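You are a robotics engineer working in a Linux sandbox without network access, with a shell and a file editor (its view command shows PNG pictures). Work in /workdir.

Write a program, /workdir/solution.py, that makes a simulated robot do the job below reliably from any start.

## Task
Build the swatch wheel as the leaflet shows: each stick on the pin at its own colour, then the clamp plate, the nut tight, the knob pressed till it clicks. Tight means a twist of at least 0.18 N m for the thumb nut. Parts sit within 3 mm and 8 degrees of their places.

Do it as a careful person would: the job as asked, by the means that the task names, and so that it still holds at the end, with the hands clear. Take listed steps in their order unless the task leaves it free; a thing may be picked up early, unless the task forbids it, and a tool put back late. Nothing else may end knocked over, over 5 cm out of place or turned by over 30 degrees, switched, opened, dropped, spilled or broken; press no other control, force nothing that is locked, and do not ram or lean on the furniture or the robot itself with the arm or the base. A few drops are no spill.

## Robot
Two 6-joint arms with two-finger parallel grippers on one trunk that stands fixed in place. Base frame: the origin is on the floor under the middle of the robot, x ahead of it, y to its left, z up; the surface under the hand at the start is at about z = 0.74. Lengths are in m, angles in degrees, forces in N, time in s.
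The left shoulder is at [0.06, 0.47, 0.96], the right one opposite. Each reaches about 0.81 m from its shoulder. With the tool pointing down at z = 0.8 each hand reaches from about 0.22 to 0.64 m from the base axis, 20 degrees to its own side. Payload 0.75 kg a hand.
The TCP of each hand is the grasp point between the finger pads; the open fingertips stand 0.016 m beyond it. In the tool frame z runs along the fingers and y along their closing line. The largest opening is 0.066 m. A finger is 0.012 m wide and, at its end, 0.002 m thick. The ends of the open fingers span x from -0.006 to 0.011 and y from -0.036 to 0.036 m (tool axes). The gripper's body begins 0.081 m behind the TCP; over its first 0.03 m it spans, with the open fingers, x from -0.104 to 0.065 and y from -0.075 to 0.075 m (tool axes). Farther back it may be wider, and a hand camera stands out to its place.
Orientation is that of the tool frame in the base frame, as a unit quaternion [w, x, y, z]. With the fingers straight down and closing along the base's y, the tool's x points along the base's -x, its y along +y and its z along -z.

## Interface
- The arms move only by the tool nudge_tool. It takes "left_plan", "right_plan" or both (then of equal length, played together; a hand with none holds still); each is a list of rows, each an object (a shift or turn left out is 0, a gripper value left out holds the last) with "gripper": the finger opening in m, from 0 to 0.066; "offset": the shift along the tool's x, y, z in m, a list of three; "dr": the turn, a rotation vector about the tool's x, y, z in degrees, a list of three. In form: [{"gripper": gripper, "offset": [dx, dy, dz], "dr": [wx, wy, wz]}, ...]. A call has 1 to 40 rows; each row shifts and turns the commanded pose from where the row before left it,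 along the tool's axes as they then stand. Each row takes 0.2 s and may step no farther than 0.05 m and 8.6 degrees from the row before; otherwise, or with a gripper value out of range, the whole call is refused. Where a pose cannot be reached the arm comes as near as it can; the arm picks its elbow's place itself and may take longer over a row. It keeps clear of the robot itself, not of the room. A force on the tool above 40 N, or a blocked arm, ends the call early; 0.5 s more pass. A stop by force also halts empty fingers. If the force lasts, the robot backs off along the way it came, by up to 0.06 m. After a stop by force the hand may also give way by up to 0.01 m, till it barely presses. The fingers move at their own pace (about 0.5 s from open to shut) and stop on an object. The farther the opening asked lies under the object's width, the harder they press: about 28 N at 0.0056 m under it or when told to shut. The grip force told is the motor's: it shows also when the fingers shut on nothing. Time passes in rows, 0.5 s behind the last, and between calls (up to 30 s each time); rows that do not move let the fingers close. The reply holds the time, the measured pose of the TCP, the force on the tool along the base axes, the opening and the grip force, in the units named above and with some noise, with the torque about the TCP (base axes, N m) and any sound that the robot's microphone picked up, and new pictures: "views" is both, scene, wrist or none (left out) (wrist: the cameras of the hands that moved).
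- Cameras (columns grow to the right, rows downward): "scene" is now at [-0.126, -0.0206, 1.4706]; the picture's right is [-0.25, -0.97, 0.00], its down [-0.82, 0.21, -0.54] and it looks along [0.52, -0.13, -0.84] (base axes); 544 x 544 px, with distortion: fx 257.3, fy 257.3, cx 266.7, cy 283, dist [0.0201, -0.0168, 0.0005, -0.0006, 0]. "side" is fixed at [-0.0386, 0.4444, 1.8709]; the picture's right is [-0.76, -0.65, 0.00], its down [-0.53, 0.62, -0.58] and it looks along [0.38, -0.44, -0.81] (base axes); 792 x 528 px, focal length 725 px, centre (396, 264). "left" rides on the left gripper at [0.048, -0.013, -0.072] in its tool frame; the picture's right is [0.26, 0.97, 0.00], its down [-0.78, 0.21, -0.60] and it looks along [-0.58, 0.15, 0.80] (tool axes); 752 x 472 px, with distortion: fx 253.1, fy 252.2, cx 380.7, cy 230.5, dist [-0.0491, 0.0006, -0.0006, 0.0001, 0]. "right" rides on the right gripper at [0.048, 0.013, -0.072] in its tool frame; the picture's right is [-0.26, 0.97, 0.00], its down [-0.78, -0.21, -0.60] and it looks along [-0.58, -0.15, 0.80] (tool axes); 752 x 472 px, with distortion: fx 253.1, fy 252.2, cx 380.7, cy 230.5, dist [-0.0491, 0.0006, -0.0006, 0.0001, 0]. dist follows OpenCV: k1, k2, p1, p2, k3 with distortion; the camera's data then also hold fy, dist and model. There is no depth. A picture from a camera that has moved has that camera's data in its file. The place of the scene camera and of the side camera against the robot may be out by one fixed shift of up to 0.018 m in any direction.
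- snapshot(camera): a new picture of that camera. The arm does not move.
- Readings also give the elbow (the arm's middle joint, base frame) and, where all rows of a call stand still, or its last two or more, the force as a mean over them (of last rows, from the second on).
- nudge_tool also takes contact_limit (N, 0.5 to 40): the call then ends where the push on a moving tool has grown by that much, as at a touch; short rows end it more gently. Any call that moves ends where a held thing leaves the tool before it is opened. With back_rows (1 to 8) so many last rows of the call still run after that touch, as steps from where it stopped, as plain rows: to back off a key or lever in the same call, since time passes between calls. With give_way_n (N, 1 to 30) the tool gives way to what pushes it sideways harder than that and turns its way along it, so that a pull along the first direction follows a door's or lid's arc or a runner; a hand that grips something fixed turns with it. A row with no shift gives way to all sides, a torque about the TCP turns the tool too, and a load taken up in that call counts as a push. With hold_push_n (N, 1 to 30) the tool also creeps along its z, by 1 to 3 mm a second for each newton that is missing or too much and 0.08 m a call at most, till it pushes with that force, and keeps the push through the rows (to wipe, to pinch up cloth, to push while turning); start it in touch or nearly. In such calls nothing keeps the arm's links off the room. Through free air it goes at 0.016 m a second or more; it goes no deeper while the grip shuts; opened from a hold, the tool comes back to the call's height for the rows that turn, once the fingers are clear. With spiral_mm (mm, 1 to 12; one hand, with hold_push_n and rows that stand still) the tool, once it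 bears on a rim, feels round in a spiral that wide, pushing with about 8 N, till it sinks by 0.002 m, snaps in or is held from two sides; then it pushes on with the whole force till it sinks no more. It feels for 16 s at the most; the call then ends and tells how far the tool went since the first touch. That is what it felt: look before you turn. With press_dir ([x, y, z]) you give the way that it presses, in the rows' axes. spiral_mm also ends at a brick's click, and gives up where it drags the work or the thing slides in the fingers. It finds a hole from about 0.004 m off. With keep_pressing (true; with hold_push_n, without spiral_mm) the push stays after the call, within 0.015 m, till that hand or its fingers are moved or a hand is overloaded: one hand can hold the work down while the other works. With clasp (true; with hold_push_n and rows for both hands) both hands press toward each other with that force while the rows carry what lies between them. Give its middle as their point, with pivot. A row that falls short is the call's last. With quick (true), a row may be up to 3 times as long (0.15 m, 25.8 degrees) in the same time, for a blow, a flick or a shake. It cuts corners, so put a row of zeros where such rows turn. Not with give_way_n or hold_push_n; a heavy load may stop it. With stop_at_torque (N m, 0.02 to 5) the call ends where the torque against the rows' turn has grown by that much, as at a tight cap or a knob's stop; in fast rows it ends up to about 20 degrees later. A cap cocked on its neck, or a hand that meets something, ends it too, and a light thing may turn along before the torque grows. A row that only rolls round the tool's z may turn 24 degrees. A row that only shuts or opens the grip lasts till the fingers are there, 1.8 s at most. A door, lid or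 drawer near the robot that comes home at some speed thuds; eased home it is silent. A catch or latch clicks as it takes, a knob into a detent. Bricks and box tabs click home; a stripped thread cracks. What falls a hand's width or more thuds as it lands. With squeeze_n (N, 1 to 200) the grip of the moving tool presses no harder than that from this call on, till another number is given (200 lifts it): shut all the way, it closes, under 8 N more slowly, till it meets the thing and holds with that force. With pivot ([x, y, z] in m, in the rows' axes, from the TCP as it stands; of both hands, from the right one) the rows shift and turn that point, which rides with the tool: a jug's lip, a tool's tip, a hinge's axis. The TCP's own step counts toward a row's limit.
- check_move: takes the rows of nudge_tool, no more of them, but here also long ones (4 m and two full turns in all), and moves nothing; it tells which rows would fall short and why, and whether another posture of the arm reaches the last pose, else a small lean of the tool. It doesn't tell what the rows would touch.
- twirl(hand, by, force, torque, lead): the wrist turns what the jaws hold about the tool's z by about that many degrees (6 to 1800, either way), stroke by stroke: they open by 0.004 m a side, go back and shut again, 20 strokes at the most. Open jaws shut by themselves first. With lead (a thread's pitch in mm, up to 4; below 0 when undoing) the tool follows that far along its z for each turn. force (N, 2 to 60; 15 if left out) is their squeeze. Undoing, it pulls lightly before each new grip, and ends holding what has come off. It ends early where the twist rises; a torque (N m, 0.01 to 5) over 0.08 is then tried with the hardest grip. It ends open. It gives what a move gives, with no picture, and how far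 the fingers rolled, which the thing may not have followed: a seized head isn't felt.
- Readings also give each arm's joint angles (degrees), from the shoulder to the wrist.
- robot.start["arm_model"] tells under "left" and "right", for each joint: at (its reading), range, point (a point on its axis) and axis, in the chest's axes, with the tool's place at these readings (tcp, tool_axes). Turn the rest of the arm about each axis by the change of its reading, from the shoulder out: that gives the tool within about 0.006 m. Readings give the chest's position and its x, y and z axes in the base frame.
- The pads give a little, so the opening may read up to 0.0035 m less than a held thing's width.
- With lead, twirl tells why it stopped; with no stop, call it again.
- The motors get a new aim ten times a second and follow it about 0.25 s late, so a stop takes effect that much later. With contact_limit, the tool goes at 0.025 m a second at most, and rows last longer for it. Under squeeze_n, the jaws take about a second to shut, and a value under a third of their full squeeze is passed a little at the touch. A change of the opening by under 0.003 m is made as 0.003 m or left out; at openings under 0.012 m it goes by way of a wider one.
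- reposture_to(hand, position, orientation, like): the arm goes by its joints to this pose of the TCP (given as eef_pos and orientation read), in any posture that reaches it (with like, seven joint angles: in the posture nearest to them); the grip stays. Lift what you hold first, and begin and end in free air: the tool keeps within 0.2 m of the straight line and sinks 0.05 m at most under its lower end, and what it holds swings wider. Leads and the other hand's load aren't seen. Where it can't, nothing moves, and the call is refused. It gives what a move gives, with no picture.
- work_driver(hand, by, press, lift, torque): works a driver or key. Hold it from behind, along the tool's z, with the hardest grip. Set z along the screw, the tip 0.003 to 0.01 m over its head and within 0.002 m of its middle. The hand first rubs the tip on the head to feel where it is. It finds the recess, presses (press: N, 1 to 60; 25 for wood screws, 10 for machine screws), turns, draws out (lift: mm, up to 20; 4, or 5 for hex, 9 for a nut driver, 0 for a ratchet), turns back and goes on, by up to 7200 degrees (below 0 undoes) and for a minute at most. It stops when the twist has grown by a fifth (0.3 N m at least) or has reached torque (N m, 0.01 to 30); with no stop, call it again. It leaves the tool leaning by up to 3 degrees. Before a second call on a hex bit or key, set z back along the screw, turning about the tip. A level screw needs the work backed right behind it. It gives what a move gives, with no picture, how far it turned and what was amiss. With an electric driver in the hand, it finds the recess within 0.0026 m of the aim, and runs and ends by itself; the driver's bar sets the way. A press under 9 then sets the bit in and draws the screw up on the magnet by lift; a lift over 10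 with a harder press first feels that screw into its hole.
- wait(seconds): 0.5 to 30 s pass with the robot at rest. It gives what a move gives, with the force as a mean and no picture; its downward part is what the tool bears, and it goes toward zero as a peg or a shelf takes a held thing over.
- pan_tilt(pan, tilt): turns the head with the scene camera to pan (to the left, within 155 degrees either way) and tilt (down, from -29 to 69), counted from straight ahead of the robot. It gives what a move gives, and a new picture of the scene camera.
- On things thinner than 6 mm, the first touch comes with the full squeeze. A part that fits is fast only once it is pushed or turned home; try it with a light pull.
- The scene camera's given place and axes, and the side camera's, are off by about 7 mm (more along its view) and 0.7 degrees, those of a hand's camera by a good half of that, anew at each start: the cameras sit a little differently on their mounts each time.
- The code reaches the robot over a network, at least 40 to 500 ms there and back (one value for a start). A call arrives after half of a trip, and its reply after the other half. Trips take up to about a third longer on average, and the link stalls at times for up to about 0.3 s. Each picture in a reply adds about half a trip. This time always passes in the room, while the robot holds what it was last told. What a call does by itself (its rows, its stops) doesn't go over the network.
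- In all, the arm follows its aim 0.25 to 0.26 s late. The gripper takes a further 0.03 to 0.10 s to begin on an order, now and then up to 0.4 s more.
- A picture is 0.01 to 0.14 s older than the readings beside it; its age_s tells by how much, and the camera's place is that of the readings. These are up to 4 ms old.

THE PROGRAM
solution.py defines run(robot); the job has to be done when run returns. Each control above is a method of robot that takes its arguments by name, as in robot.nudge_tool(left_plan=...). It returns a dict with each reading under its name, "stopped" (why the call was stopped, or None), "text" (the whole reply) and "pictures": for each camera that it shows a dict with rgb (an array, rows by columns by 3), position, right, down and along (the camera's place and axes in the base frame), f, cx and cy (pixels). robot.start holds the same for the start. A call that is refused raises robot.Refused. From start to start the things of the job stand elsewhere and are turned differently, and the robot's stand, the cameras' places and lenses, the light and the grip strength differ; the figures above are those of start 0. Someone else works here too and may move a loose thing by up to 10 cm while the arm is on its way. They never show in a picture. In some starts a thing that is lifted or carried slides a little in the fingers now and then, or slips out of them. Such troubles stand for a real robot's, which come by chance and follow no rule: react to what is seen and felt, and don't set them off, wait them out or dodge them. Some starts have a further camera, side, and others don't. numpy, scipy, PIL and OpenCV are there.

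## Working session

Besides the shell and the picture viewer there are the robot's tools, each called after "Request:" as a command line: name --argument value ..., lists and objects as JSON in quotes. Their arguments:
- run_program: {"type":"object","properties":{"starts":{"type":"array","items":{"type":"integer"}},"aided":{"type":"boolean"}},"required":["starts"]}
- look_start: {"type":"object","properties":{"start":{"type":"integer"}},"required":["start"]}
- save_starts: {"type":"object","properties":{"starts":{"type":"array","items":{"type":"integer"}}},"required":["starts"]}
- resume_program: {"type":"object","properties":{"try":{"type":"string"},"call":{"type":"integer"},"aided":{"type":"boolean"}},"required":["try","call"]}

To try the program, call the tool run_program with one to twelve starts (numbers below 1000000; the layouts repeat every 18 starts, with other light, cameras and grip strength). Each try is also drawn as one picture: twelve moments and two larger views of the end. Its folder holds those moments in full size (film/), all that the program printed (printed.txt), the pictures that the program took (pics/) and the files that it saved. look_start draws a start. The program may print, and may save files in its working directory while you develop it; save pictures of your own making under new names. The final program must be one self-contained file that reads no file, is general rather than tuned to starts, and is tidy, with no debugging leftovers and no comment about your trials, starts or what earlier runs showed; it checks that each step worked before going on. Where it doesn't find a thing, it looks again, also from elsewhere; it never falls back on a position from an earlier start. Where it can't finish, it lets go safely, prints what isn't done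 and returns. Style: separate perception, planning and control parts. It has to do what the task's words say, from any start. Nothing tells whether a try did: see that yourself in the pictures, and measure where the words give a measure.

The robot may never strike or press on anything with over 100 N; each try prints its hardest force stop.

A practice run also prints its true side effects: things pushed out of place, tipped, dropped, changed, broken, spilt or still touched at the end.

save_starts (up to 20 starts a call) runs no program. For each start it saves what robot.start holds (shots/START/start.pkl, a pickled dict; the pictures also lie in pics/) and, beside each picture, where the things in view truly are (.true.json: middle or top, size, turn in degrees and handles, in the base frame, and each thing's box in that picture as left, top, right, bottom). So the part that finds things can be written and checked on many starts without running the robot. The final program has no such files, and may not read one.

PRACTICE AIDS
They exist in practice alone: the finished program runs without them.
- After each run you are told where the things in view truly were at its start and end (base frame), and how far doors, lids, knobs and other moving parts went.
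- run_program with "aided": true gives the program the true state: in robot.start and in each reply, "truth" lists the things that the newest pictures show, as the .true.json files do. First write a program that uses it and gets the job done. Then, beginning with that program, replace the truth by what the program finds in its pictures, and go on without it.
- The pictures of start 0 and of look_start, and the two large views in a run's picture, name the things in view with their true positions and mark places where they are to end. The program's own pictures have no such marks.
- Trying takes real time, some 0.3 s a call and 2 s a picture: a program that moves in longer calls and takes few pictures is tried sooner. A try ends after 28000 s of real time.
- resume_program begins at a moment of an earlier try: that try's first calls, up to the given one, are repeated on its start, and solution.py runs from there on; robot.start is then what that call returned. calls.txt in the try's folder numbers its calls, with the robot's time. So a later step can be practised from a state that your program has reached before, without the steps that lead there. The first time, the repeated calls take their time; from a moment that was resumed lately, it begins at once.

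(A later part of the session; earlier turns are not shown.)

```bash
cd /workdir && wc -l src/*.py && cat src/a_geometry.py src/b_parts.py src/c1_view.py
```

```text
   99 src/a_geometry.py
   49 src/b_parts.py
  212 src/c1_view.py
  108 src/c2_wheel.py
   98 src/c3_stick.py
  163 src/c4_round.py
  245 src/d_kinematics.py
  279 src/e_arm.py
  250 src/f_bench.py
  317 src/g_job.py
 1820 total
import copy
from contextlib import suppress
from typing import NamedTuple

import cv2
import numpy as np
from scipy.spatial.transform import Rotation

MM = 0.001
UP = np.array([0.0, 0.0, 1.0])


# ======================================================================================
# Geometry: poses are 4 x 4 matrices, lengths in metres, angles in degrees
# ======================================================================================

def pose(rotation=np.eye(3), position=(0, 0, 0)):
    t = np.eye(4)
    t[:3, :3], t[:3, 3] = rotation, position
    return t


def shift(x=0.0, y=0.0, z=0.0):
    return pose(position=(x, y, z))


def rot(vector):
    return Rotation.from_rotvec(vector, degrees=True).as_matrix()


def turn(x=0.0, y=0.0, z=0.0):
    return pose(rot([x, y, z]))


def rotvec(rotation):
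    return Rotation.from_matrix(rotation[:3, :3]).as_rotvec(degrees=True)


def inverse(t):
    return pose(t[:3, :3].T, -t[:3, :3].T @ t[:3, 3])


def apply(t, points):
    return np.asarray(points, float) @ t[:3, :3].T + t[:3, 3]


def norm(v):
    return np.linalg.norm(v, axis=-1)


def unit(v):
    return v / np.maximum(norm(v), 1e-12)[..., None]


def wrap(angle):
    return (angle + 180.0) % 360.0 - 180.0


def heading(v):
    return float(np.degrees(np.arctan2(v[1], v[0])))


def polar(radius, angle, z=0.0):
    radius, angle, z = np.broadcast_arrays(radius, np.radians(angle), z)
    return np.stack([radius * np.cos(angle), radius * np.sin(angle), z], -1).astype(float)


def flat(position, yaw=0.0):
    """The pose of a level thing."""
    return pose(rot([0, 0, yaw]), position)


def righting(normal):
    """The smallest rotation that brings a direction upright."""
    axis = np.cross(normal, UP)
    return rot(unit(axis) * np.degrees(np.arctan2(norm(axis), normal[2])))


def tilt_of(t):
    return float(np.degrees(np.arccos(np.clip(t[2, 2], -1, 1))))


def difference(a, b):
    """Shift and rotation vector, in the base axes, that lead from pose b to pose a."""
    return a[:3, 3] - b[:3, 3], rotvec(a[:3, :3] @ b[:3, :3].T)


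def displaced(t, move, rotation=(0, 0, 0)):
    return pose(rot(rotation) @ t[:3, :3], t[:3, 3] + move)


def raised(t, height):
    return displaced(t, UP * height)


def quaternion_pose(position, q):
    return pose(Rotation.from_quat([q[1], q[2], q[3], q[0]]).as_matrix(), position)




# ======================================================================================
# The parts and the hand, each in its own frame
# ======================================================================================

TABLE = 0.74
BOARD = TABLE + 6 * MM
RAILS = TABLE + 16 * MM

# The wheel's origin is the middle of the hub's top; x points at the red sector, and the
# other colours follow clockwise. The leaflet puts the sticks on in this order, five a step.
COLOURS = {
    "red": (190, 20, 30), "orange": (235, 110, 25), "yellow": (235, 205, 40), "green": (40, 150, 60),
    "teal": (20, 150, 145), "blue": (25, 65, 185), "purple": (95, 30, 135), "pink": (235, 105, 165),
    "brown": (95, 50, 35), "black": (30, 30, 30),
}
HUB_HEIGHT = TABLE + 43 * MM
HUB_RADIUS, RIM_INNER, RIM_OUTER = 38.8 * MM, 70.1 * MM, 79 * MM
SECTOR_FLOOR, SECTOR_INNER, SECTOR_OUTER, SECTOR_HALF = -8.1 * MM, 41.4 * MM, 68 * MM, 15.0
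PIN_CIRCLE, PIN_HEIGHT = 32 * MM, 7.5 * MM
POST_RADIUS, POST_HEIGHT = 3 * MM, 46 * MM

# A stick's origin is the middle of its hole on the underside; x points at the nail.
STICK_WIDTH, STICK_THICKNESS, STICK_HOLE = 11.3 * MM, 3 * MM, 2.75 * MM
STICK_END, NAIL_START, NAIL_TIP, NAIL_WIDTH = -8.5 * MM, 49.9 * MM, 82.5 * MM, 18 * MM

# The round parts have their origins in the middle of their undersides.
PLATE_RADIUS, PLATE_THICKNESS, BOSS_RADIUS, PLATE_HEIGHT = 40 * MM, 7.5 * MM, 11 * MM, 19.5 * MM
NUT_RADIUS, NUT_HEIGHT, BORE = 14 * MM, 12 * MM, 3 * MM
KNOB_RADIUS, KNOB_GIRDLE, KNOB_TOP_RADIUS, KNOB_HEIGHT, KNOB_STEM = 12.6 * MM, 17.5 * MM, 6 * MM, 24 * MM, 8 * MM

# The heights of their undersides over the hub; the nut's thread takes at NUT_START.
PLATE_SEAT = 4 * MM
NUT_START, NUT_SEAT = 30 * MM, PLATE_SEAT + PLATE_HEIGHT
KNOB_SEAT = 38 * MM
TIGHT = 0.18            # N m

# A finger, from the inner face of the one on the tool's +y side: the tip's corners on the camera's
# side and on the far side, and the directions of the two edges that rise from them.
TIP_NEAR, TIP_FAR = np.array([8.8, 0, 16]) * MM, np.array([-0.9, 0, 16]) * MM
TIP_THICKNESS = np.array([0, 2.39, 0]) * MM
EDGE_NEAR, EDGE_FAR = np.array([5.81, 13.49, -30]) * MM, np.array([-11.1, 3.12, -30]) * MM
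WIDE_OPEN = 0.066


def seat(colour):
    """Where the stick of a colour belongs on the wheel."""
    return turn(z=-36.0 * list(COLOURS).index(colour)) @ shift(PIN_CIRCLE)


# ======================================================================================
# Perception: pictures, and the fitting of known outlines to them
# ======================================================================================

def camera_pose(picture):
    axes = np.array([picture["right"], picture["down"], picture["along"]]).T
    return pose(Rotation.from_matrix(axes).as_matrix(), picture["position"])


def hue_and_light(rgb):
    """A colour space in which shade counts for little."""
    root = np.sqrt(np.maximum(rgb, 0) / 255 + 0.02, dtype=np.float32)
    light = root.mean(-1, keepdims=True)
    return np.concatenate([2 * (root - light), 0.5 * light], -1)


class View:
    """A picture, the place it was taken from, and the outlines of what is known to block the sight."""

    def __init__(self, picture, place, gain=1.0):
        self.rgb = (picture["rgb"] * gain).astype(np.float32)
        self.white, self.hues = self.rgb.min(2), hue_and_light(self.rgb)
        self.place, self.eye = place, place[:3, 3]
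        self.focal = np.array([picture["f"], picture.get("fy", picture["f"])])
        self.centre = np.array([picture["cx"], picture["cy"]])
        self.distortion = picture.get("dist", (0, 0, 0, 0, 0))
        self.screens = []

    def _slopes(self, points):
        local = (points - self.eye) @ self.place[:3, :3]
        return np.clip(local[..., :2] / np.maximum(local[..., 2:], 1e-3), -30, 30)

    def _pixels(self, slopes):
        x, y = slopes[..., 0], slopes[..., 1]
        k1, k2, p1, p2, k3 = self.distortion
        r = np.minimum(x * x + y * y, 6.0)
        scale = 1 + r * (k1 + r * (k2 + r * k3))
        bent = [x * scale + 2 * p1 * x * y + p2 * (r + 2 * x * x), y * scale + 2 * p2 * x * y + p1 * (r + 2 * y * y)]
        return np.stack(bent, -1) * self.focal + self.centre

    def project(self, points):
        return self._pixels(self._slopes(points))

    def placed(self, place):
        view = copy.copy(self)
        view.place, view.eye = place, place[:3, 3]
        return view

    def behind(self, *solids):
        """The same view, less what these convex solids (sets of points) hide."""
        view = copy.copy(self)
        view.screens = list(self.screens)
        for solid in solids:
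            corners = cv2.convexHull(self._slopes(solid).astype(np.float32))[:, 0].astype(float)
            normals = unit(np.roll(corners, -1, 0) - corners) @ [[0, -1], [1, 0]]
            view.screens.append((normals, (normals * corners).sum(1)))
        return view

    def sees(self, points, margin=2.0):
        slopes = self._slopes(points)
        pixels = self._pixels(slopes)
        seen = ((pixels > margin) & (pixels < np.array(self.white.shape[::-1]) - 1 - margin)).all(-1)
        for normals, offsets in self.screens:
            seen &= (slopes @ normals.T - offsets).max(-1) > margin / self.focal[0]
        return seen

    @staticmethod
    def sample(image, pixels):
        grid = pixels.reshape(-1, pixels.shape[-2], 2).astype(np.float32)
        values = cv2.remap(image, grid[..., 0], grid[..., 1], cv2.INTER_LINEAR, borderMode=cv2.BORDER_REPLICATE)
        return values.reshape(pixels.shape[:-1] + image.shape[2:])

    def colours(self, points):
        return self.sample(self.rgb, self.project(points))

    def plan(self, centre, span, step):
        """The level plane through a point as seen from above: its points, their colours, and which are seen."""
        offsets = np.arange(-span, span + step / 2, step)
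        points = centre + np.stack(np.broadcast_arrays(offsets[:, None], offsets, 0.0), -1)
        return points, self.colours(points), self.sees(points)

    def find_edges(self, channel, edges, reach, contrast):
        """Looks across each edge for the channel's steepest rise, or steepest change if it has several layers."""
        points, tangents, rises = edges
        pixels = self.project(points)
        along = unit(self.project(points + 1e-4 * tangents) - pixels)
        across = along @ [[0, 1], [-1, 0]]
        across *= np.where((across * (self.project(points + 1e-4 * rises) - pixels)).sum(1) < 0, -1, 1)[:, None]
        steps = np.arange(-reach - 1, reach + 1.01, 0.25)
        lines = pixels[:, None] + steps[:, None] * across[:, None]
        profiles = np.mean([self.sample(channel, lines + k * along[:, None]) for k in (-1, 0, 1)], 0)
        slopes, steps = profiles[:, 8:] - profiles[:, :-8], steps[4:-4]
        slopes = cv2.blur(norm(slopes) if slopes.ndim == 3 else slopes, (3, 1))
        peaks = (slopes[:, 1:-1] >= slopes[:, :-2]) & (slopes[:, 1:-1] > slopes[:, 2:])
        best = 1 + (slopes[:, 1:-1] * peaks * np.exp(-0.5 * (steps[1:-1] / reach) ** 2)).argmax(1)
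        rows = np.arange(len(points))
        before, top, after = (slopes[rows, best + k] for k in (-1, 0, 1))
        offsets = steps[best] + 0.25 * np.clip(0.5 * (before - after) / (before - 2 * top + after - 1e-9), -1, 1)
        return pixels + offsets[:, None] * across, across, peaks[rows, best - 1] & (top > contrast)


def level_edges(points, rises):
    """Edges that run level: their points, their directions, and the directions in which the channel rises."""
    rises = np.broadcast_to(rises, points.shape)
    return np.stack([points, np.cross(rises, UP), rises])


def straight_edge(start, end, rise, count):
    points = np.linspace(start, end, count)
    return np.stack(np.broadcast_arrays(points, unit(points[-1] - points[0]), np.array(rise, float)))


def round_edge(radius, z, outward, angles=np.arange(0, 360, 10)):
    return level_edges(polar(radius, angles, z), polar(outward, angles))


def joined(edges):
    return np.concatenate(edges, axis=1)


class Fit(NamedTuple):
    pose: np.ndarray
    support: float          # the share of the visible outline that was found
    count: int              # how many points of it were found
    doubt: np.ndarray       # standard deviations of the shift and the turn


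def fit_outline(view, channel, contrast, outline, guess, doubt, reaches=(8, 5, 3, 2, 2), prior=None):
    """Moves a thing till its outline lies on the picture's edges.

    outline gives the edges seen from a point in the thing's frame; doubt is how far the
    thing may be from the prior pose, as shifts and turns about its own axes.
    """
    prior, t = guess if prior is None else prior, guess
    nudges = [pose(rot(np.degrees(d[3:])), d[:3]) for d in 1e-5 * np.eye(6)]
    scale = np.r_[doubt[:3], np.radians(doubt[3:])]
    for reach in reaches:
        edges = outline(apply(inverse(t), view.eye))
        edges = edges[:, view.sees(apply(t, edges[0]), reach + 1)]
        if edges.shape[1] < 6:
            return Fit(t, 0.0, 0, np.array(doubt))
        placed = apply(t, edges[0]), edges[1] @ t[:3, :3].T, edges[2] @ t[:3, :3].T
        pixels, across, found = view.find_edges(channel, placed, reach, contrast)

        def misses(at):
            return ((view.project(apply(at, edges[0])) - pixels) * across).sum(1)

        for _ in range(4):
            miss = misses(t)
            jacobian = np.stack([(misses(t @ nudge) - miss) / 1e-5 for nudge in nudges], 1) * scale
            weights = found / (1 + (4 * miss / reach) ** 2) ** 1.5 / (0.35 * reach) ** 2
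            away = inverse(prior) @ t
            away = np.r_[away[:3, 3], np.radians(rotvec(away))] / scale
            normal = jacobian.T @ (jacobian * weights[:, None]) + np.eye(6)
            step = -np.linalg.solve(normal, jacobian.T @ (weights * miss) + away) * scale
            t = t @ pose(rot(np.degrees(step[3:])), step[:3])
    close = found & (np.abs(misses(t)) < 0.9)
    return Fit(t, float(close.mean()), int(close.sum()), np.sqrt(np.diag(np.linalg.inv(normal))) * doubt)


def peaks_of(score, count, radius):
    """Row and column of the highest separate peaks."""
    size = 2 * radius + 1
    rows, columns = np.nonzero((score == cv2.dilate(score, np.ones((size, size)))) & (score > 0))
    order = np.argsort(-score[rows, columns])[:count]
    return list(zip(rows[order], columns[order]))


# ---- The hand's own fingers ----------------------------------------------------------

def finger_solids(gap):
    """The fingers and their bulky roots as convex solids in the tool frame."""
    near = TIP_NEAR + TIP_THICKNESS
    blade = np.array([TIP_NEAR, near, TIP_FAR, near + 2 * EDGE_NEAR, TIP_FAR + 2.4 * EDGE_FAR,
                      TIP_NEAR + 2.1 * EDGE_NEAR * [1, 0.23, 1]])
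    root = np.array([(x, y, z) for x in (-60, 19) for y in (16, 70) for z in (-30, -58)]) * MM
    return [(solid + [0, gap / 2, 0]) * [1, side, 1] for side in (-1, 1) for solid in (blade, root)]


def finger_outline(gap):
    near, edges = TIP_NEAR + TIP_THICKNESS, []
    for start, end, outward, count in ((TIP_NEAR, TIP_FAR, (0, -0.3, 1), 6),
                                       (TIP_FAR, TIP_FAR + EDGE_FAR, (-1, -0.3, 0.5), 12),
                                       (near, near + EDGE_NEAR, (1, 0.3, 0.5), 12)):
        edge = straight_edge(start + 0.1 * (end - start), start + 0.85 * (end - start), outward, count)
        edge[0, :, 1] += gap / 2
        edges += [edge, edge * [1, -1, 1]]
    return joined(edges)


def true_mount(picture, mount, gap):
    """Where the camera really sits in the tool frame, from the look of the fingers; None if they are unclear."""
    view = View(picture, mount)
    light, edges = view.rgb.max(2), finger_outline(gap)
    grid = np.arange(-12, 12.1, 1.5) * MM
    shifts = np.stack(np.meshgrid(grid, grid, grid), -1).reshape(-1, 1, 3)
    inside, outside = (view.sample(np.log(light + 30), view.project(edges[0] + side * MM * edges[2] + shifts))
                       for side in (-1, 1))
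    guess = shift(*shifts[np.minimum(outside - inside, 0.6).mean(1).argmax(), 0])
    fit = fit_outline(view, light, 12, lambda eye: edges, guess, [0.01] * 3 + [0.7] * 3, (5, 4, 3, 2, 2))
    return inverse(fit.pose) @ mount if fit.support > 0.75 else None


def white_balance(picture, place):
    """Gains that make the bare table a standard grey."""
    view = View(picture, place)
    _, colours, seen = view.plan(np.array([0.36, place[1, 3] / 2, TABLE]), 0.12, 0.004)
    colours = colours[seen]
    light = colours.mean(1)
    return np.array([128, 132, 134]) / np.median(colours[light > 0.6 * np.percentile(light, 80)], 0)
```

```bash
cd /workdir && cat src/c2_wheel.py src/c3_stick.py src/c4_round.py
```

```text
# ---- The wheel -----------------------------------------------------------------------

def wheel_outline(eye):
    """The borders of the coloured sectors, and the hub and rim where they cut across them."""
    floor, tops = [], []
    for middle in np.arange(0, 360, 36):
        arc = middle + np.linspace(-12.5, 12.5, 8)
        for side in (-1, 1):
            angle = middle + side * SECTOR_HALF
            floor.append(level_edges(polar(np.linspace(44, 66, 10) * MM, angle, SECTOR_FLOOR),
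                                     polar(side, angle + 90)))
        floor += [round_edge(SECTOR_INNER, SECTOR_FLOOR, -1, arc), round_edge(SECTOR_OUTER, SECTOR_FLOOR, 1, arc)]
        tops += [round_edge(HUB_RADIUS, 0, -1, arc), round_edge(RIM_INNER, 0, 1, arc)]
    floor, tops = joined(floor), joined(tops)

    def sighted(points, z):
        return (points + (eye - points) * ((z - points[:, 2]) / (eye[2] - points[:, 2]))[:, None])[:, :2]

    over, under = norm(sighted(floor[0], 0)), sighted(tops[0], SECTOR_FLOOR)
    off_middle = np.abs((np.degrees(np.arctan2(under[:, 1], under[:, 0])) + 18) % 36 - 18)
    on_colour = (norm(under) > SECTOR_INNER + MM) & (norm(under) < SECTOR_OUTER - MM) & (off_middle < SECTOR_HALF - 1.5)
    return joined([floor[:, (over > HUB_RADIUS + MM) & (over < RIM_INNER - MM)], tops[:, on_colour]])


def wheel_guesses(view, near, span, yaws, count=3):
    """The likeliest poses of the wheel about a place, from its ring of colours."""
    step = 3 * MM
    cells = int(SECTOR_OUTER / step)
    points, colours, seen = view.plan(near + UP * SECTOR_FLOOR, span + cells * step, step)
    picture = hue_and_light(colours)
    picture = (picture - np.float32([0, 0, 0, 0.3])) * seen[..., None]
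    palette = hue_and_light(np.array(list(COLOURS.values())))
    palette -= palette.mean(0)
    x, y = np.mgrid[-cells:cells + 1, -cells:cells + 1] * step
    ring = (np.abs(np.hypot(x, y) - 54 * MM) < 12 * MM)[..., None]
    scores = []
    for yaw in yaws:
        sector = np.round((yaw - np.degrees(np.arctan2(y, x))) / 36).astype(int) % 10
        scores.append(cv2.matchTemplate(picture, palette[sector] * ring, cv2.TM_CCORR))
    scores = np.array(scores)
    return [flat(points[row + cells, column + cells] - UP * SECTOR_FLOOR, yaws[scores[:, row, column].argmax()])
            for row, column in peaks_of(scores.max(0), count, 3)]


def stick_solid(t):
    """A stick's shaft and nail as convex solids."""
    def box(x0, x1, width, height):
        return apply(t, [(x, y, z) for x in (x0, x1) for y in (-width / 2, width / 2) for z in (0, height)])
    return [box(STICK_END, NAIL_START, STICK_WIDTH, STICK_THICKNESS), box(NAIL_START, NAIL_TIP, NAIL_WIDTH, 6 * MM)]


def drum_solid(t, radius, bottom, top):
    return apply(t, np.vstack([polar(radius, np.arange(0, 360, 20), z) for z in (bottom, top)]))


def wheel_load(t, fitted):
    """What hides parts of the wheel, given the names of the things on it."""
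    solids = [stick_solid(t @ seat(name))[0] for name in fitted if name in COLOURS]
    if Plate.name in fitted:
        solids += Plate.solids(t @ shift(z=PLATE_SEAT)) + [drum_solid(t, NUT_RADIUS, PLATE_HEIGHT, POST_HEIGHT)]
    return solids


def fit_wheel(view, guess, fitted, tilt):
    t, doubt = guess, [0.01, 0.01, 0.015, tilt, tilt, 8]
    for reaches in ((8, 6, 4), (3, 2, 2)):
        fit = fit_outline(view.behind(*wheel_load(t, fitted)), view.white, 25, wheel_outline, t, doubt, reaches, guess)
        t = fit.pose
    return fit


def find_wheel(view, expected, fitted, tilt, known):
    """The wheel at or about a pose, or None; tilt is how far from level it may seem to be."""
    def guess_groups():
        if known:
            yield [expected]
        for span, swing in ((0.02, 12), (0.13, 180))[not known:]:
            yaws = heading(expected[:3, 0]) + np.arange(-swing, swing + 1, 4)
            for lift in (0, -8 * MM, 8 * MM):
                yield wheel_guesses(view, np.r_[expected[:2, 3], HUB_HEIGHT + lift], span, yaws)

    best, most = None, 0.55
    for index, guesses in enumerate(guess_groups()):
        for guess in guesses:
            fit = fit_wheel(view, guess, fitted, tilt)
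            merit = fit.support - 15 * max(abs(fit.pose[2, 3] - HUB_HEIGHT) - 5 * MM, 0)
            if merit > most and tilt_of(fit.pose) < 12 and fit.count >= 40 and sectors_match(view, fit.pose, fitted):
                best, most = fit, merit + 0.02
            if most > 0.82:
                return best
        if index and most > 0.68:
            break
    return best


def sectors_match(view, t, fitted):
    """Whether the colours lie as the pose has them; the outline alone also fits a sector further on."""
    clear, palette = view.behind(*wheel_load(t, fitted)), hue_and_light(np.array(list(COLOURS.values())))
    patch = polar(np.linspace(50, 64, 5)[:, None] * MM, np.linspace(-12, 12, 9), SECTOR_FLOOR).reshape(-1, 3)
    misses = np.zeros(10)
    for index in range(10):
        points = apply(t @ turn(z=-36 * index), patch)
        seen = clear.sees(points)
        if seen.sum() >= 5:
            misses += np.roll(norm(palette - np.median(hue_and_light(view.colours(points))[seen], 0)), -index)
    return misses.argmin() == 0


# ---- The sticks ----------------------------------------------------------------------

def shaft_outline(eye, count=24):
    """The white shaft's sides and end, the nail's root, and the hole's rim where its wall does not show."""
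    top, half, across = STICK_THICKNESS, STICK_WIDTH / 2, np.linspace(-4, 4, 8)
    end = top / 2 if eye[0] < STICK_END else top
    root = np.stack(np.broadcast_arrays(NAIL_START + 0.05 * across ** 2 * MM, across * MM, top), 1)
    edges = [straight_edge((STICK_END, -4 * MM, end), (STICK_END, 4 * MM, end), (1, 0, 0), 8),
             level_edges(root, polar(-1, -6 * across)),
             round_edge(STICK_HOLE, top, 1, heading(eye) + np.linspace(-95, 95, 12))]
    for side in (-1, 1):
        z = top / 2 if side * eye[1] > half else top
        edges.append(straight_edge((STICK_END + MM, side * half, z), (NAIL_START - 2 * MM, side * half, z),
                                   (0, -side, 0), count))
    return joined(edges)


def stick_outline(eye):
    """The shaft and the almond of the nail."""
    x, y = np.array([(58, 8.7), (66, 8.3), (72, 6.8), (76, 5.0), (79, 3.1), (81, 1.1)]).T * MM
    almond = np.stack(np.broadcast_arrays(np.r_[x, x[::-1]], np.r_[y, -y[::-1]], STICK_THICKNESS), 1)
    return joined([shaft_outline(eye, 10), level_edges(almond, unit(np.cross(np.gradient(almond, axis=0), UP)))])


def nail_colour(view, t):
    """The name of the nail's colour, judged against the white of the shaft; None if it is hidden."""
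    def median(x0, x1):
        points = apply(t, [(x, y, 4 * MM) for x in np.linspace(x0, x1, 8) for y in (-2.5 * MM, 0, 2.5 * MM)])
        seen = view.sees(points)
        return np.median(view.colours(points)[seen], 0) if seen.sum() >= 6 else None

    nail, shaft = median(NAIL_START + 5 * MM, NAIL_TIP - 9 * MM), median(20 * MM, NAIL_START - 4 * MM)
    if nail is None or shaft is None:
        return None
    misses = norm(hue_and_light(np.array(list(COLOURS.values()))) - hue_and_light(nail / shaft * 215))
    return list(COLOURS)[misses.argmin()] if misses.min() < 0.3 else None


def stick_guesses(view, colour, near, span, count=6):
    """The likeliest poses about a place: a patch of the colour with a white strip leading away from it."""
    points, colours, seen = view.plan(near + UP * STICK_THICKNESS, span + 0.07, 1.5 * MM)
    likeness = np.exp(-(norm(hue_and_light(colours) - hue_and_light(np.array(COLOURS[colour]))) / 0.3) ** 2) * seen
    nail_middle, yaws, guesses = 65 * MM, np.arange(0, 360, 3), []
    strip = polar(np.linspace(20, 66, 12) * MM, yaws[:, None] + 180)
    for row, column in peaks_of(cv2.GaussianBlur(likeness, (0, 0), 3.0), 30, 4):
        for slide in polar(np.array([0, 3, 3, 3, 3]) * MM, np.array([0, 0, 90, 180, 270])):
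            middle = points[row, column] + slide
            lines = [middle + strip + polar(aside * MM, yaws[:, None] + 90) for aside in (-9, -3, 3, 9)]
            left, left_in, right_in, right = (view.sample(view.white, view.project(line)) for line in lines)
            ridge = np.minimum(left_in, right_in) / (np.maximum(left, right) + 20)
            score = (np.clip(ridge - 0.9, 0, 0.4) * view.sees(lines[1])).mean(1)
            yaw = yaws[score.argmax()]
            place = middle - polar(nail_middle, yaw) - UP * STICK_THICKNESS
            if norm(place - near) < span + 0.01:
                guesses.append((score.max() * likeness[row, column] ** 0.3, flat(place, yaw)))
    return [guess for score, guess in sorted(guesses, key=lambda pair: -pair[0])[:count] if score > 0.03]


class Stick:
    width, opening = STICK_WIDTH, 0.026
    solids = staticmethod(stick_solid)

    def __init__(self, colour):
        self.name = colour

    def __str__(self):
        return f"{self.name} stick"

    def find(self, view, near, span):
        """The stick with its hole within span of a place, or None."""
        best = None
        for guess in stick_guesses(view, self.name, near, span):
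            fit = fit_outline(view, view.white, 12, shaft_outline, guess, [0.008, 0.005, 0.008, 1.5, 1.5, 6],
                              (8, 6, 4, 3, 2))
            whole = view.sees(apply(fit.pose, [(0, 0, 0), (NAIL_START + 0.01, 0, 0)])).all()
            good = whole and fit.count >= 25 and fit.support > (best.support if best else 0.6)
            if good and nail_colour(view, fit.pose) == self.name:
                best = fit
                if best.support > 0.85:
                    break
        return best

    @staticmethod
    def refit(view, guess, doubt=(0.004, 0.001, 0.0012, 1, 1.5, 1.5)):
        """The stick near a pose that is fairly well known, against whatever background."""
        channel = view.hues * np.float32([1, 1, 1, 3])
        return fit_outline(view, channel, 0.02, stick_outline, guess, doubt, (6, 4, 3, 2, 2))


def stick_is_seated(view, wheel, stick):
    place = wheel @ seat(stick.name)
    fits = [stick.refit(view, place @ turn(z=yaw), (MM, MM, MM, 1, 1, 3)) for yaw in (0, -3.5, 3.5)]
    fit = max(fits, key=lambda fit: fit.count)
    move, rotation = difference(fit.pose, place)
    near = norm(move[:2]) < 2 * MM and abs(move[2]) < 2.5 * MM and norm(rotation) < 6.5
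    return near and fit.count >= 28 and fit.support > 0.58 and nail_colour(view, fit.pose) == stick.name


# ---- The plate, the nut and the knob -------------------------------------------------

def ring_mean(image, inner, outer):
    """The mean over a ring about each cell; the radii are counted in cells."""
    radius = np.hypot(*np.mgrid[-int(outer):int(outer) + 1, -int(outer):int(outer) + 1])
    kernel = ((radius >= inner) & (radius <= outer)).astype(np.float32)
    return cv2.filter2D(image, -1, kernel / kernel.sum(), borderType=cv2.BORDER_REPLICATE)


def bore_score(colours, radius):
    """How much each cell of a millimetre plan looks like a dark hole in an even disc, and that disc's colour."""
    light = np.log(colours.max(2) + 10)
    face = ring_mean(light, 5.5, radius - 2)
    spread = np.sqrt(np.maximum(ring_mean(light ** 2, 5.5, radius - 2) - face ** 2, 0))
    return np.minimum(face - ring_mean(light, 0, 2), 1.0) - 3 * spread, ring_mean(colours, 5.5, radius - 2)


def warmth(colours):
    return (colours[..., 0] - colours[..., 2]) / (colours[..., 0] + colours[..., 2] + 20)


class RoundPart:
    """What the three have in common. Each is sought in the level plane at its height sighted, and
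    tried at each of its yaws; on the post, the share support of its outline has to show. The
    fingertips may go down to its height grip_floor."""

    opening = 0.05

    def __str__(self):
        return self.name

    @staticmethod
    def channel(view):
        return view.hues

    def find(self, view, near, span):
        """The part, standing upright within span of a place, or None."""
        points, colours, seen = view.plan(near + UP * self.sighted, span + 0.025, MM)
        score = self.score(colours) * seen * (norm((points - near)[..., :2]) < span)
        best = None
        for row, column in peaks_of((score * (score > 0.15)).astype(np.float32), 4, 8):
            ray = points[row, column] - view.eye
            for lift in (0, -5 * MM, 5 * MM, -10 * MM):
                guess = flat(points[row, column] + ray * lift / ray[2] - UP * self.sighted)
                fit = self.refit(view, guess, (0.005, 0.005, 0.005, 1.5, 1.5, 10))
                level = abs(fit.pose[2, 3] - near[2]) < 0.02
                if level and fit.count >= 20 and fit.support > (best.support if best else 0.6):
                    best = fit
                if best and best.support > 0.85:
                    return best
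        return best

    def refit(self, view, guess, doubt=(0.002, 0.002, 0.002, 2, 2, 10)):
        channel = self.channel(view)
        fits = [fit_outline(view, channel, self.contrast, self.outline, guess @ turn(z=yaw), doubt, (6, 4, 3, 2, 2))
                for yaw in self.yaws]
        fit = max(fits, key=lambda fit: fit.count)
        return fit._replace(pose=fit.pose @ turn(z=-heading((inverse(guess) @ fit.pose)[:3, 0])))


class Plate(RoundPart):
    name, height, sighted, yaws = "clamp plate", PLATE_HEIGHT, PLATE_HEIGHT, (0,)
    contrast, support, width, grip_floor = 0.025, 0.45, 2 * BOSS_RADIUS, PLATE_THICKNESS

    @staticmethod
    def solids(t):
        return [drum_solid(t, PLATE_RADIUS, PLATE_THICKNESS / 2, PLATE_THICKNESS),
                drum_solid(t, BOSS_RADIUS, 0, PLATE_HEIGHT)]

    @staticmethod
    def channel(view):
        yellowness = np.log((view.rgb[..., 1] + 15) / (view.rgb[..., 2] + 15))
        return np.dstack([view.hues, 0.2 * yellowness])

    @staticmethod
    def score(colours):
        score, face = bore_score(colours, BOSS_RADIUS / MM)
        return score * np.clip(warmth(face) / 0.25, 0, 1)

    @staticmethod
    def outline(eye):
        return joined([round_edge(PLATE_RADIUS, PLATE_THICKNESS, 1, np.arange(0, 360, 6)),
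                       round_edge(BOSS_RADIUS, PLATE_HEIGHT, 1, np.arange(0, 360, 15)),
                       round_edge(BORE, PLATE_HEIGHT, 1, np.arange(0, 360, 15))])


class Nut(RoundPart):
    name, height, sighted, yaws = "thumb nut", NUT_HEIGHT, NUT_HEIGHT, (0, 10, 20)
    contrast, support, width, grip_floor = 0.015, 0.62, 2 * NUT_RADIUS, 0.0

    @staticmethod
    def solids(t):
        return [drum_solid(t, NUT_RADIUS + MM, 0, NUT_HEIGHT)]

    @staticmethod
    def score(colours):
        score, face = bore_score(colours, NUT_RADIUS / MM)
        return score * np.clip((0.35 - warmth(face)) / 0.1, 0, 1)

    @staticmethod
    def outline(eye):
        flats = [level_edges(polar(NUT_RADIUS, angle) + polar(np.array([-2.2, 0, 2.2]) * MM, angle + 90, NUT_HEIGHT),
                             polar(1, angle)) for angle in range(0, 360, 30)]
        return joined(flats + [round_edge(BORE, NUT_HEIGHT, 1, np.arange(0, 360, 20))])


class Knob(RoundPart):
    name, height, sighted, yaws = "gem knob", KNOB_HEIGHT, KNOB_GIRDLE, (0, 15, 30)
    contrast, support, width, grip_floor = 15, 0.45, 2 * KNOB_RADIUS, 6 * MM

    @staticmethod
    def solids(t):
        return [drum_solid(t, KNOB_RADIUS, 0, KNOB_HEIGHT)]

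    @staticmethod
    def channel(view):
        return view.rgb[..., 0] - 1.25 * view.rgb[..., 1]

    @staticmethod
    def score(colours):
        red, green, blue = np.moveaxis(colours, -1, 0)
        magenta = ((red > 1.9 * green + 10) & (blue > 1.25 * green) & (red > 1.25 * blue)).astype(np.float32)
        return ring_mean(magenta, 0, 10) - 2 * ring_mean(magenta, 16, 20)

    @staticmethod
    def outline(eye):
        """The silhouette of the gem, but not where the stem shows under it."""
        def on_girdle(points):
            return points + (eye - points) * ((KNOB_GIRDLE - points[:, 2]) / (eye[2] - points[:, 2]))[:, None]

        angles = np.arange(0, 360, 45)
        corners = np.vstack([polar(KNOB_RADIUS, angles, KNOB_GIRDLE), polar(KNOB_TOP_RADIUS, angles, KNOB_HEIGHT)])
        flattened = on_girdle(corners)
        order = cv2.convexHull(flattened[:, :2].astype(np.float32), returnPoints=False)[:, 0]
        edges = joined([straight_edge(0.8 * corners[a] + 0.2 * corners[b], 0.2 * corners[a] + 0.8 * corners[b],
                                      np.cross(UP, unit(flattened[b] - flattened[a])), 5)
                        for a, b in zip(order, np.roll(order, -1))])
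        return edges[:, norm(on_girdle(edges[0]) - on_girdle(np.zeros((1, 3)))) > 0.8 * KNOB_STEM]


def height_on_post(view, wheel, part, heights):
    """How far over the hub a round part is seen to sit on the post, about one of some heights; or None."""
    fits = [part.refit(view, wheel @ shift(z=height), (MM / 2, MM / 2, 0.004, 1, 1, 10)) for height in heights]
    fit = max(fits, key=lambda fit: fit.count)
    place = inverse(wheel) @ fit.pose
    on_post = norm(place[:2, 3]) < 2 * MM and tilt_of(place) < 6
    return place[2, 3] if on_post and fit.count >= 20 and fit.support > part.support else None


def held_pose(view, part, tool, hold):
    """A part's pose in the tool frame, sought near its last one as it may slide or tip between the pads; or None."""
    pads, best = shift(4 * MM, 0, 9 * MM), None
    for sink, slide, pitch in [(0, 0, 0)] + [(sink, slide, pitch) for pitch in (0, 8, -8, 18, -18, 30, -30)
                                             for slide in (0, 4, -4) for sink in (0, 4)][1:]:
        slipped = shift(slide * MM, 0, sink * MM) @ pads @ turn(y=pitch) @ inverse(pads)
        fit = part.refit(view, tool @ slipped @ hold)
        if best is None or fit.count > best.count + 3:
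            best = fit
        if best.support > 0.72:
            break
    return inverse(tool) @ best.pose if best.count >= 14 and best.support > 0.55 else None
```

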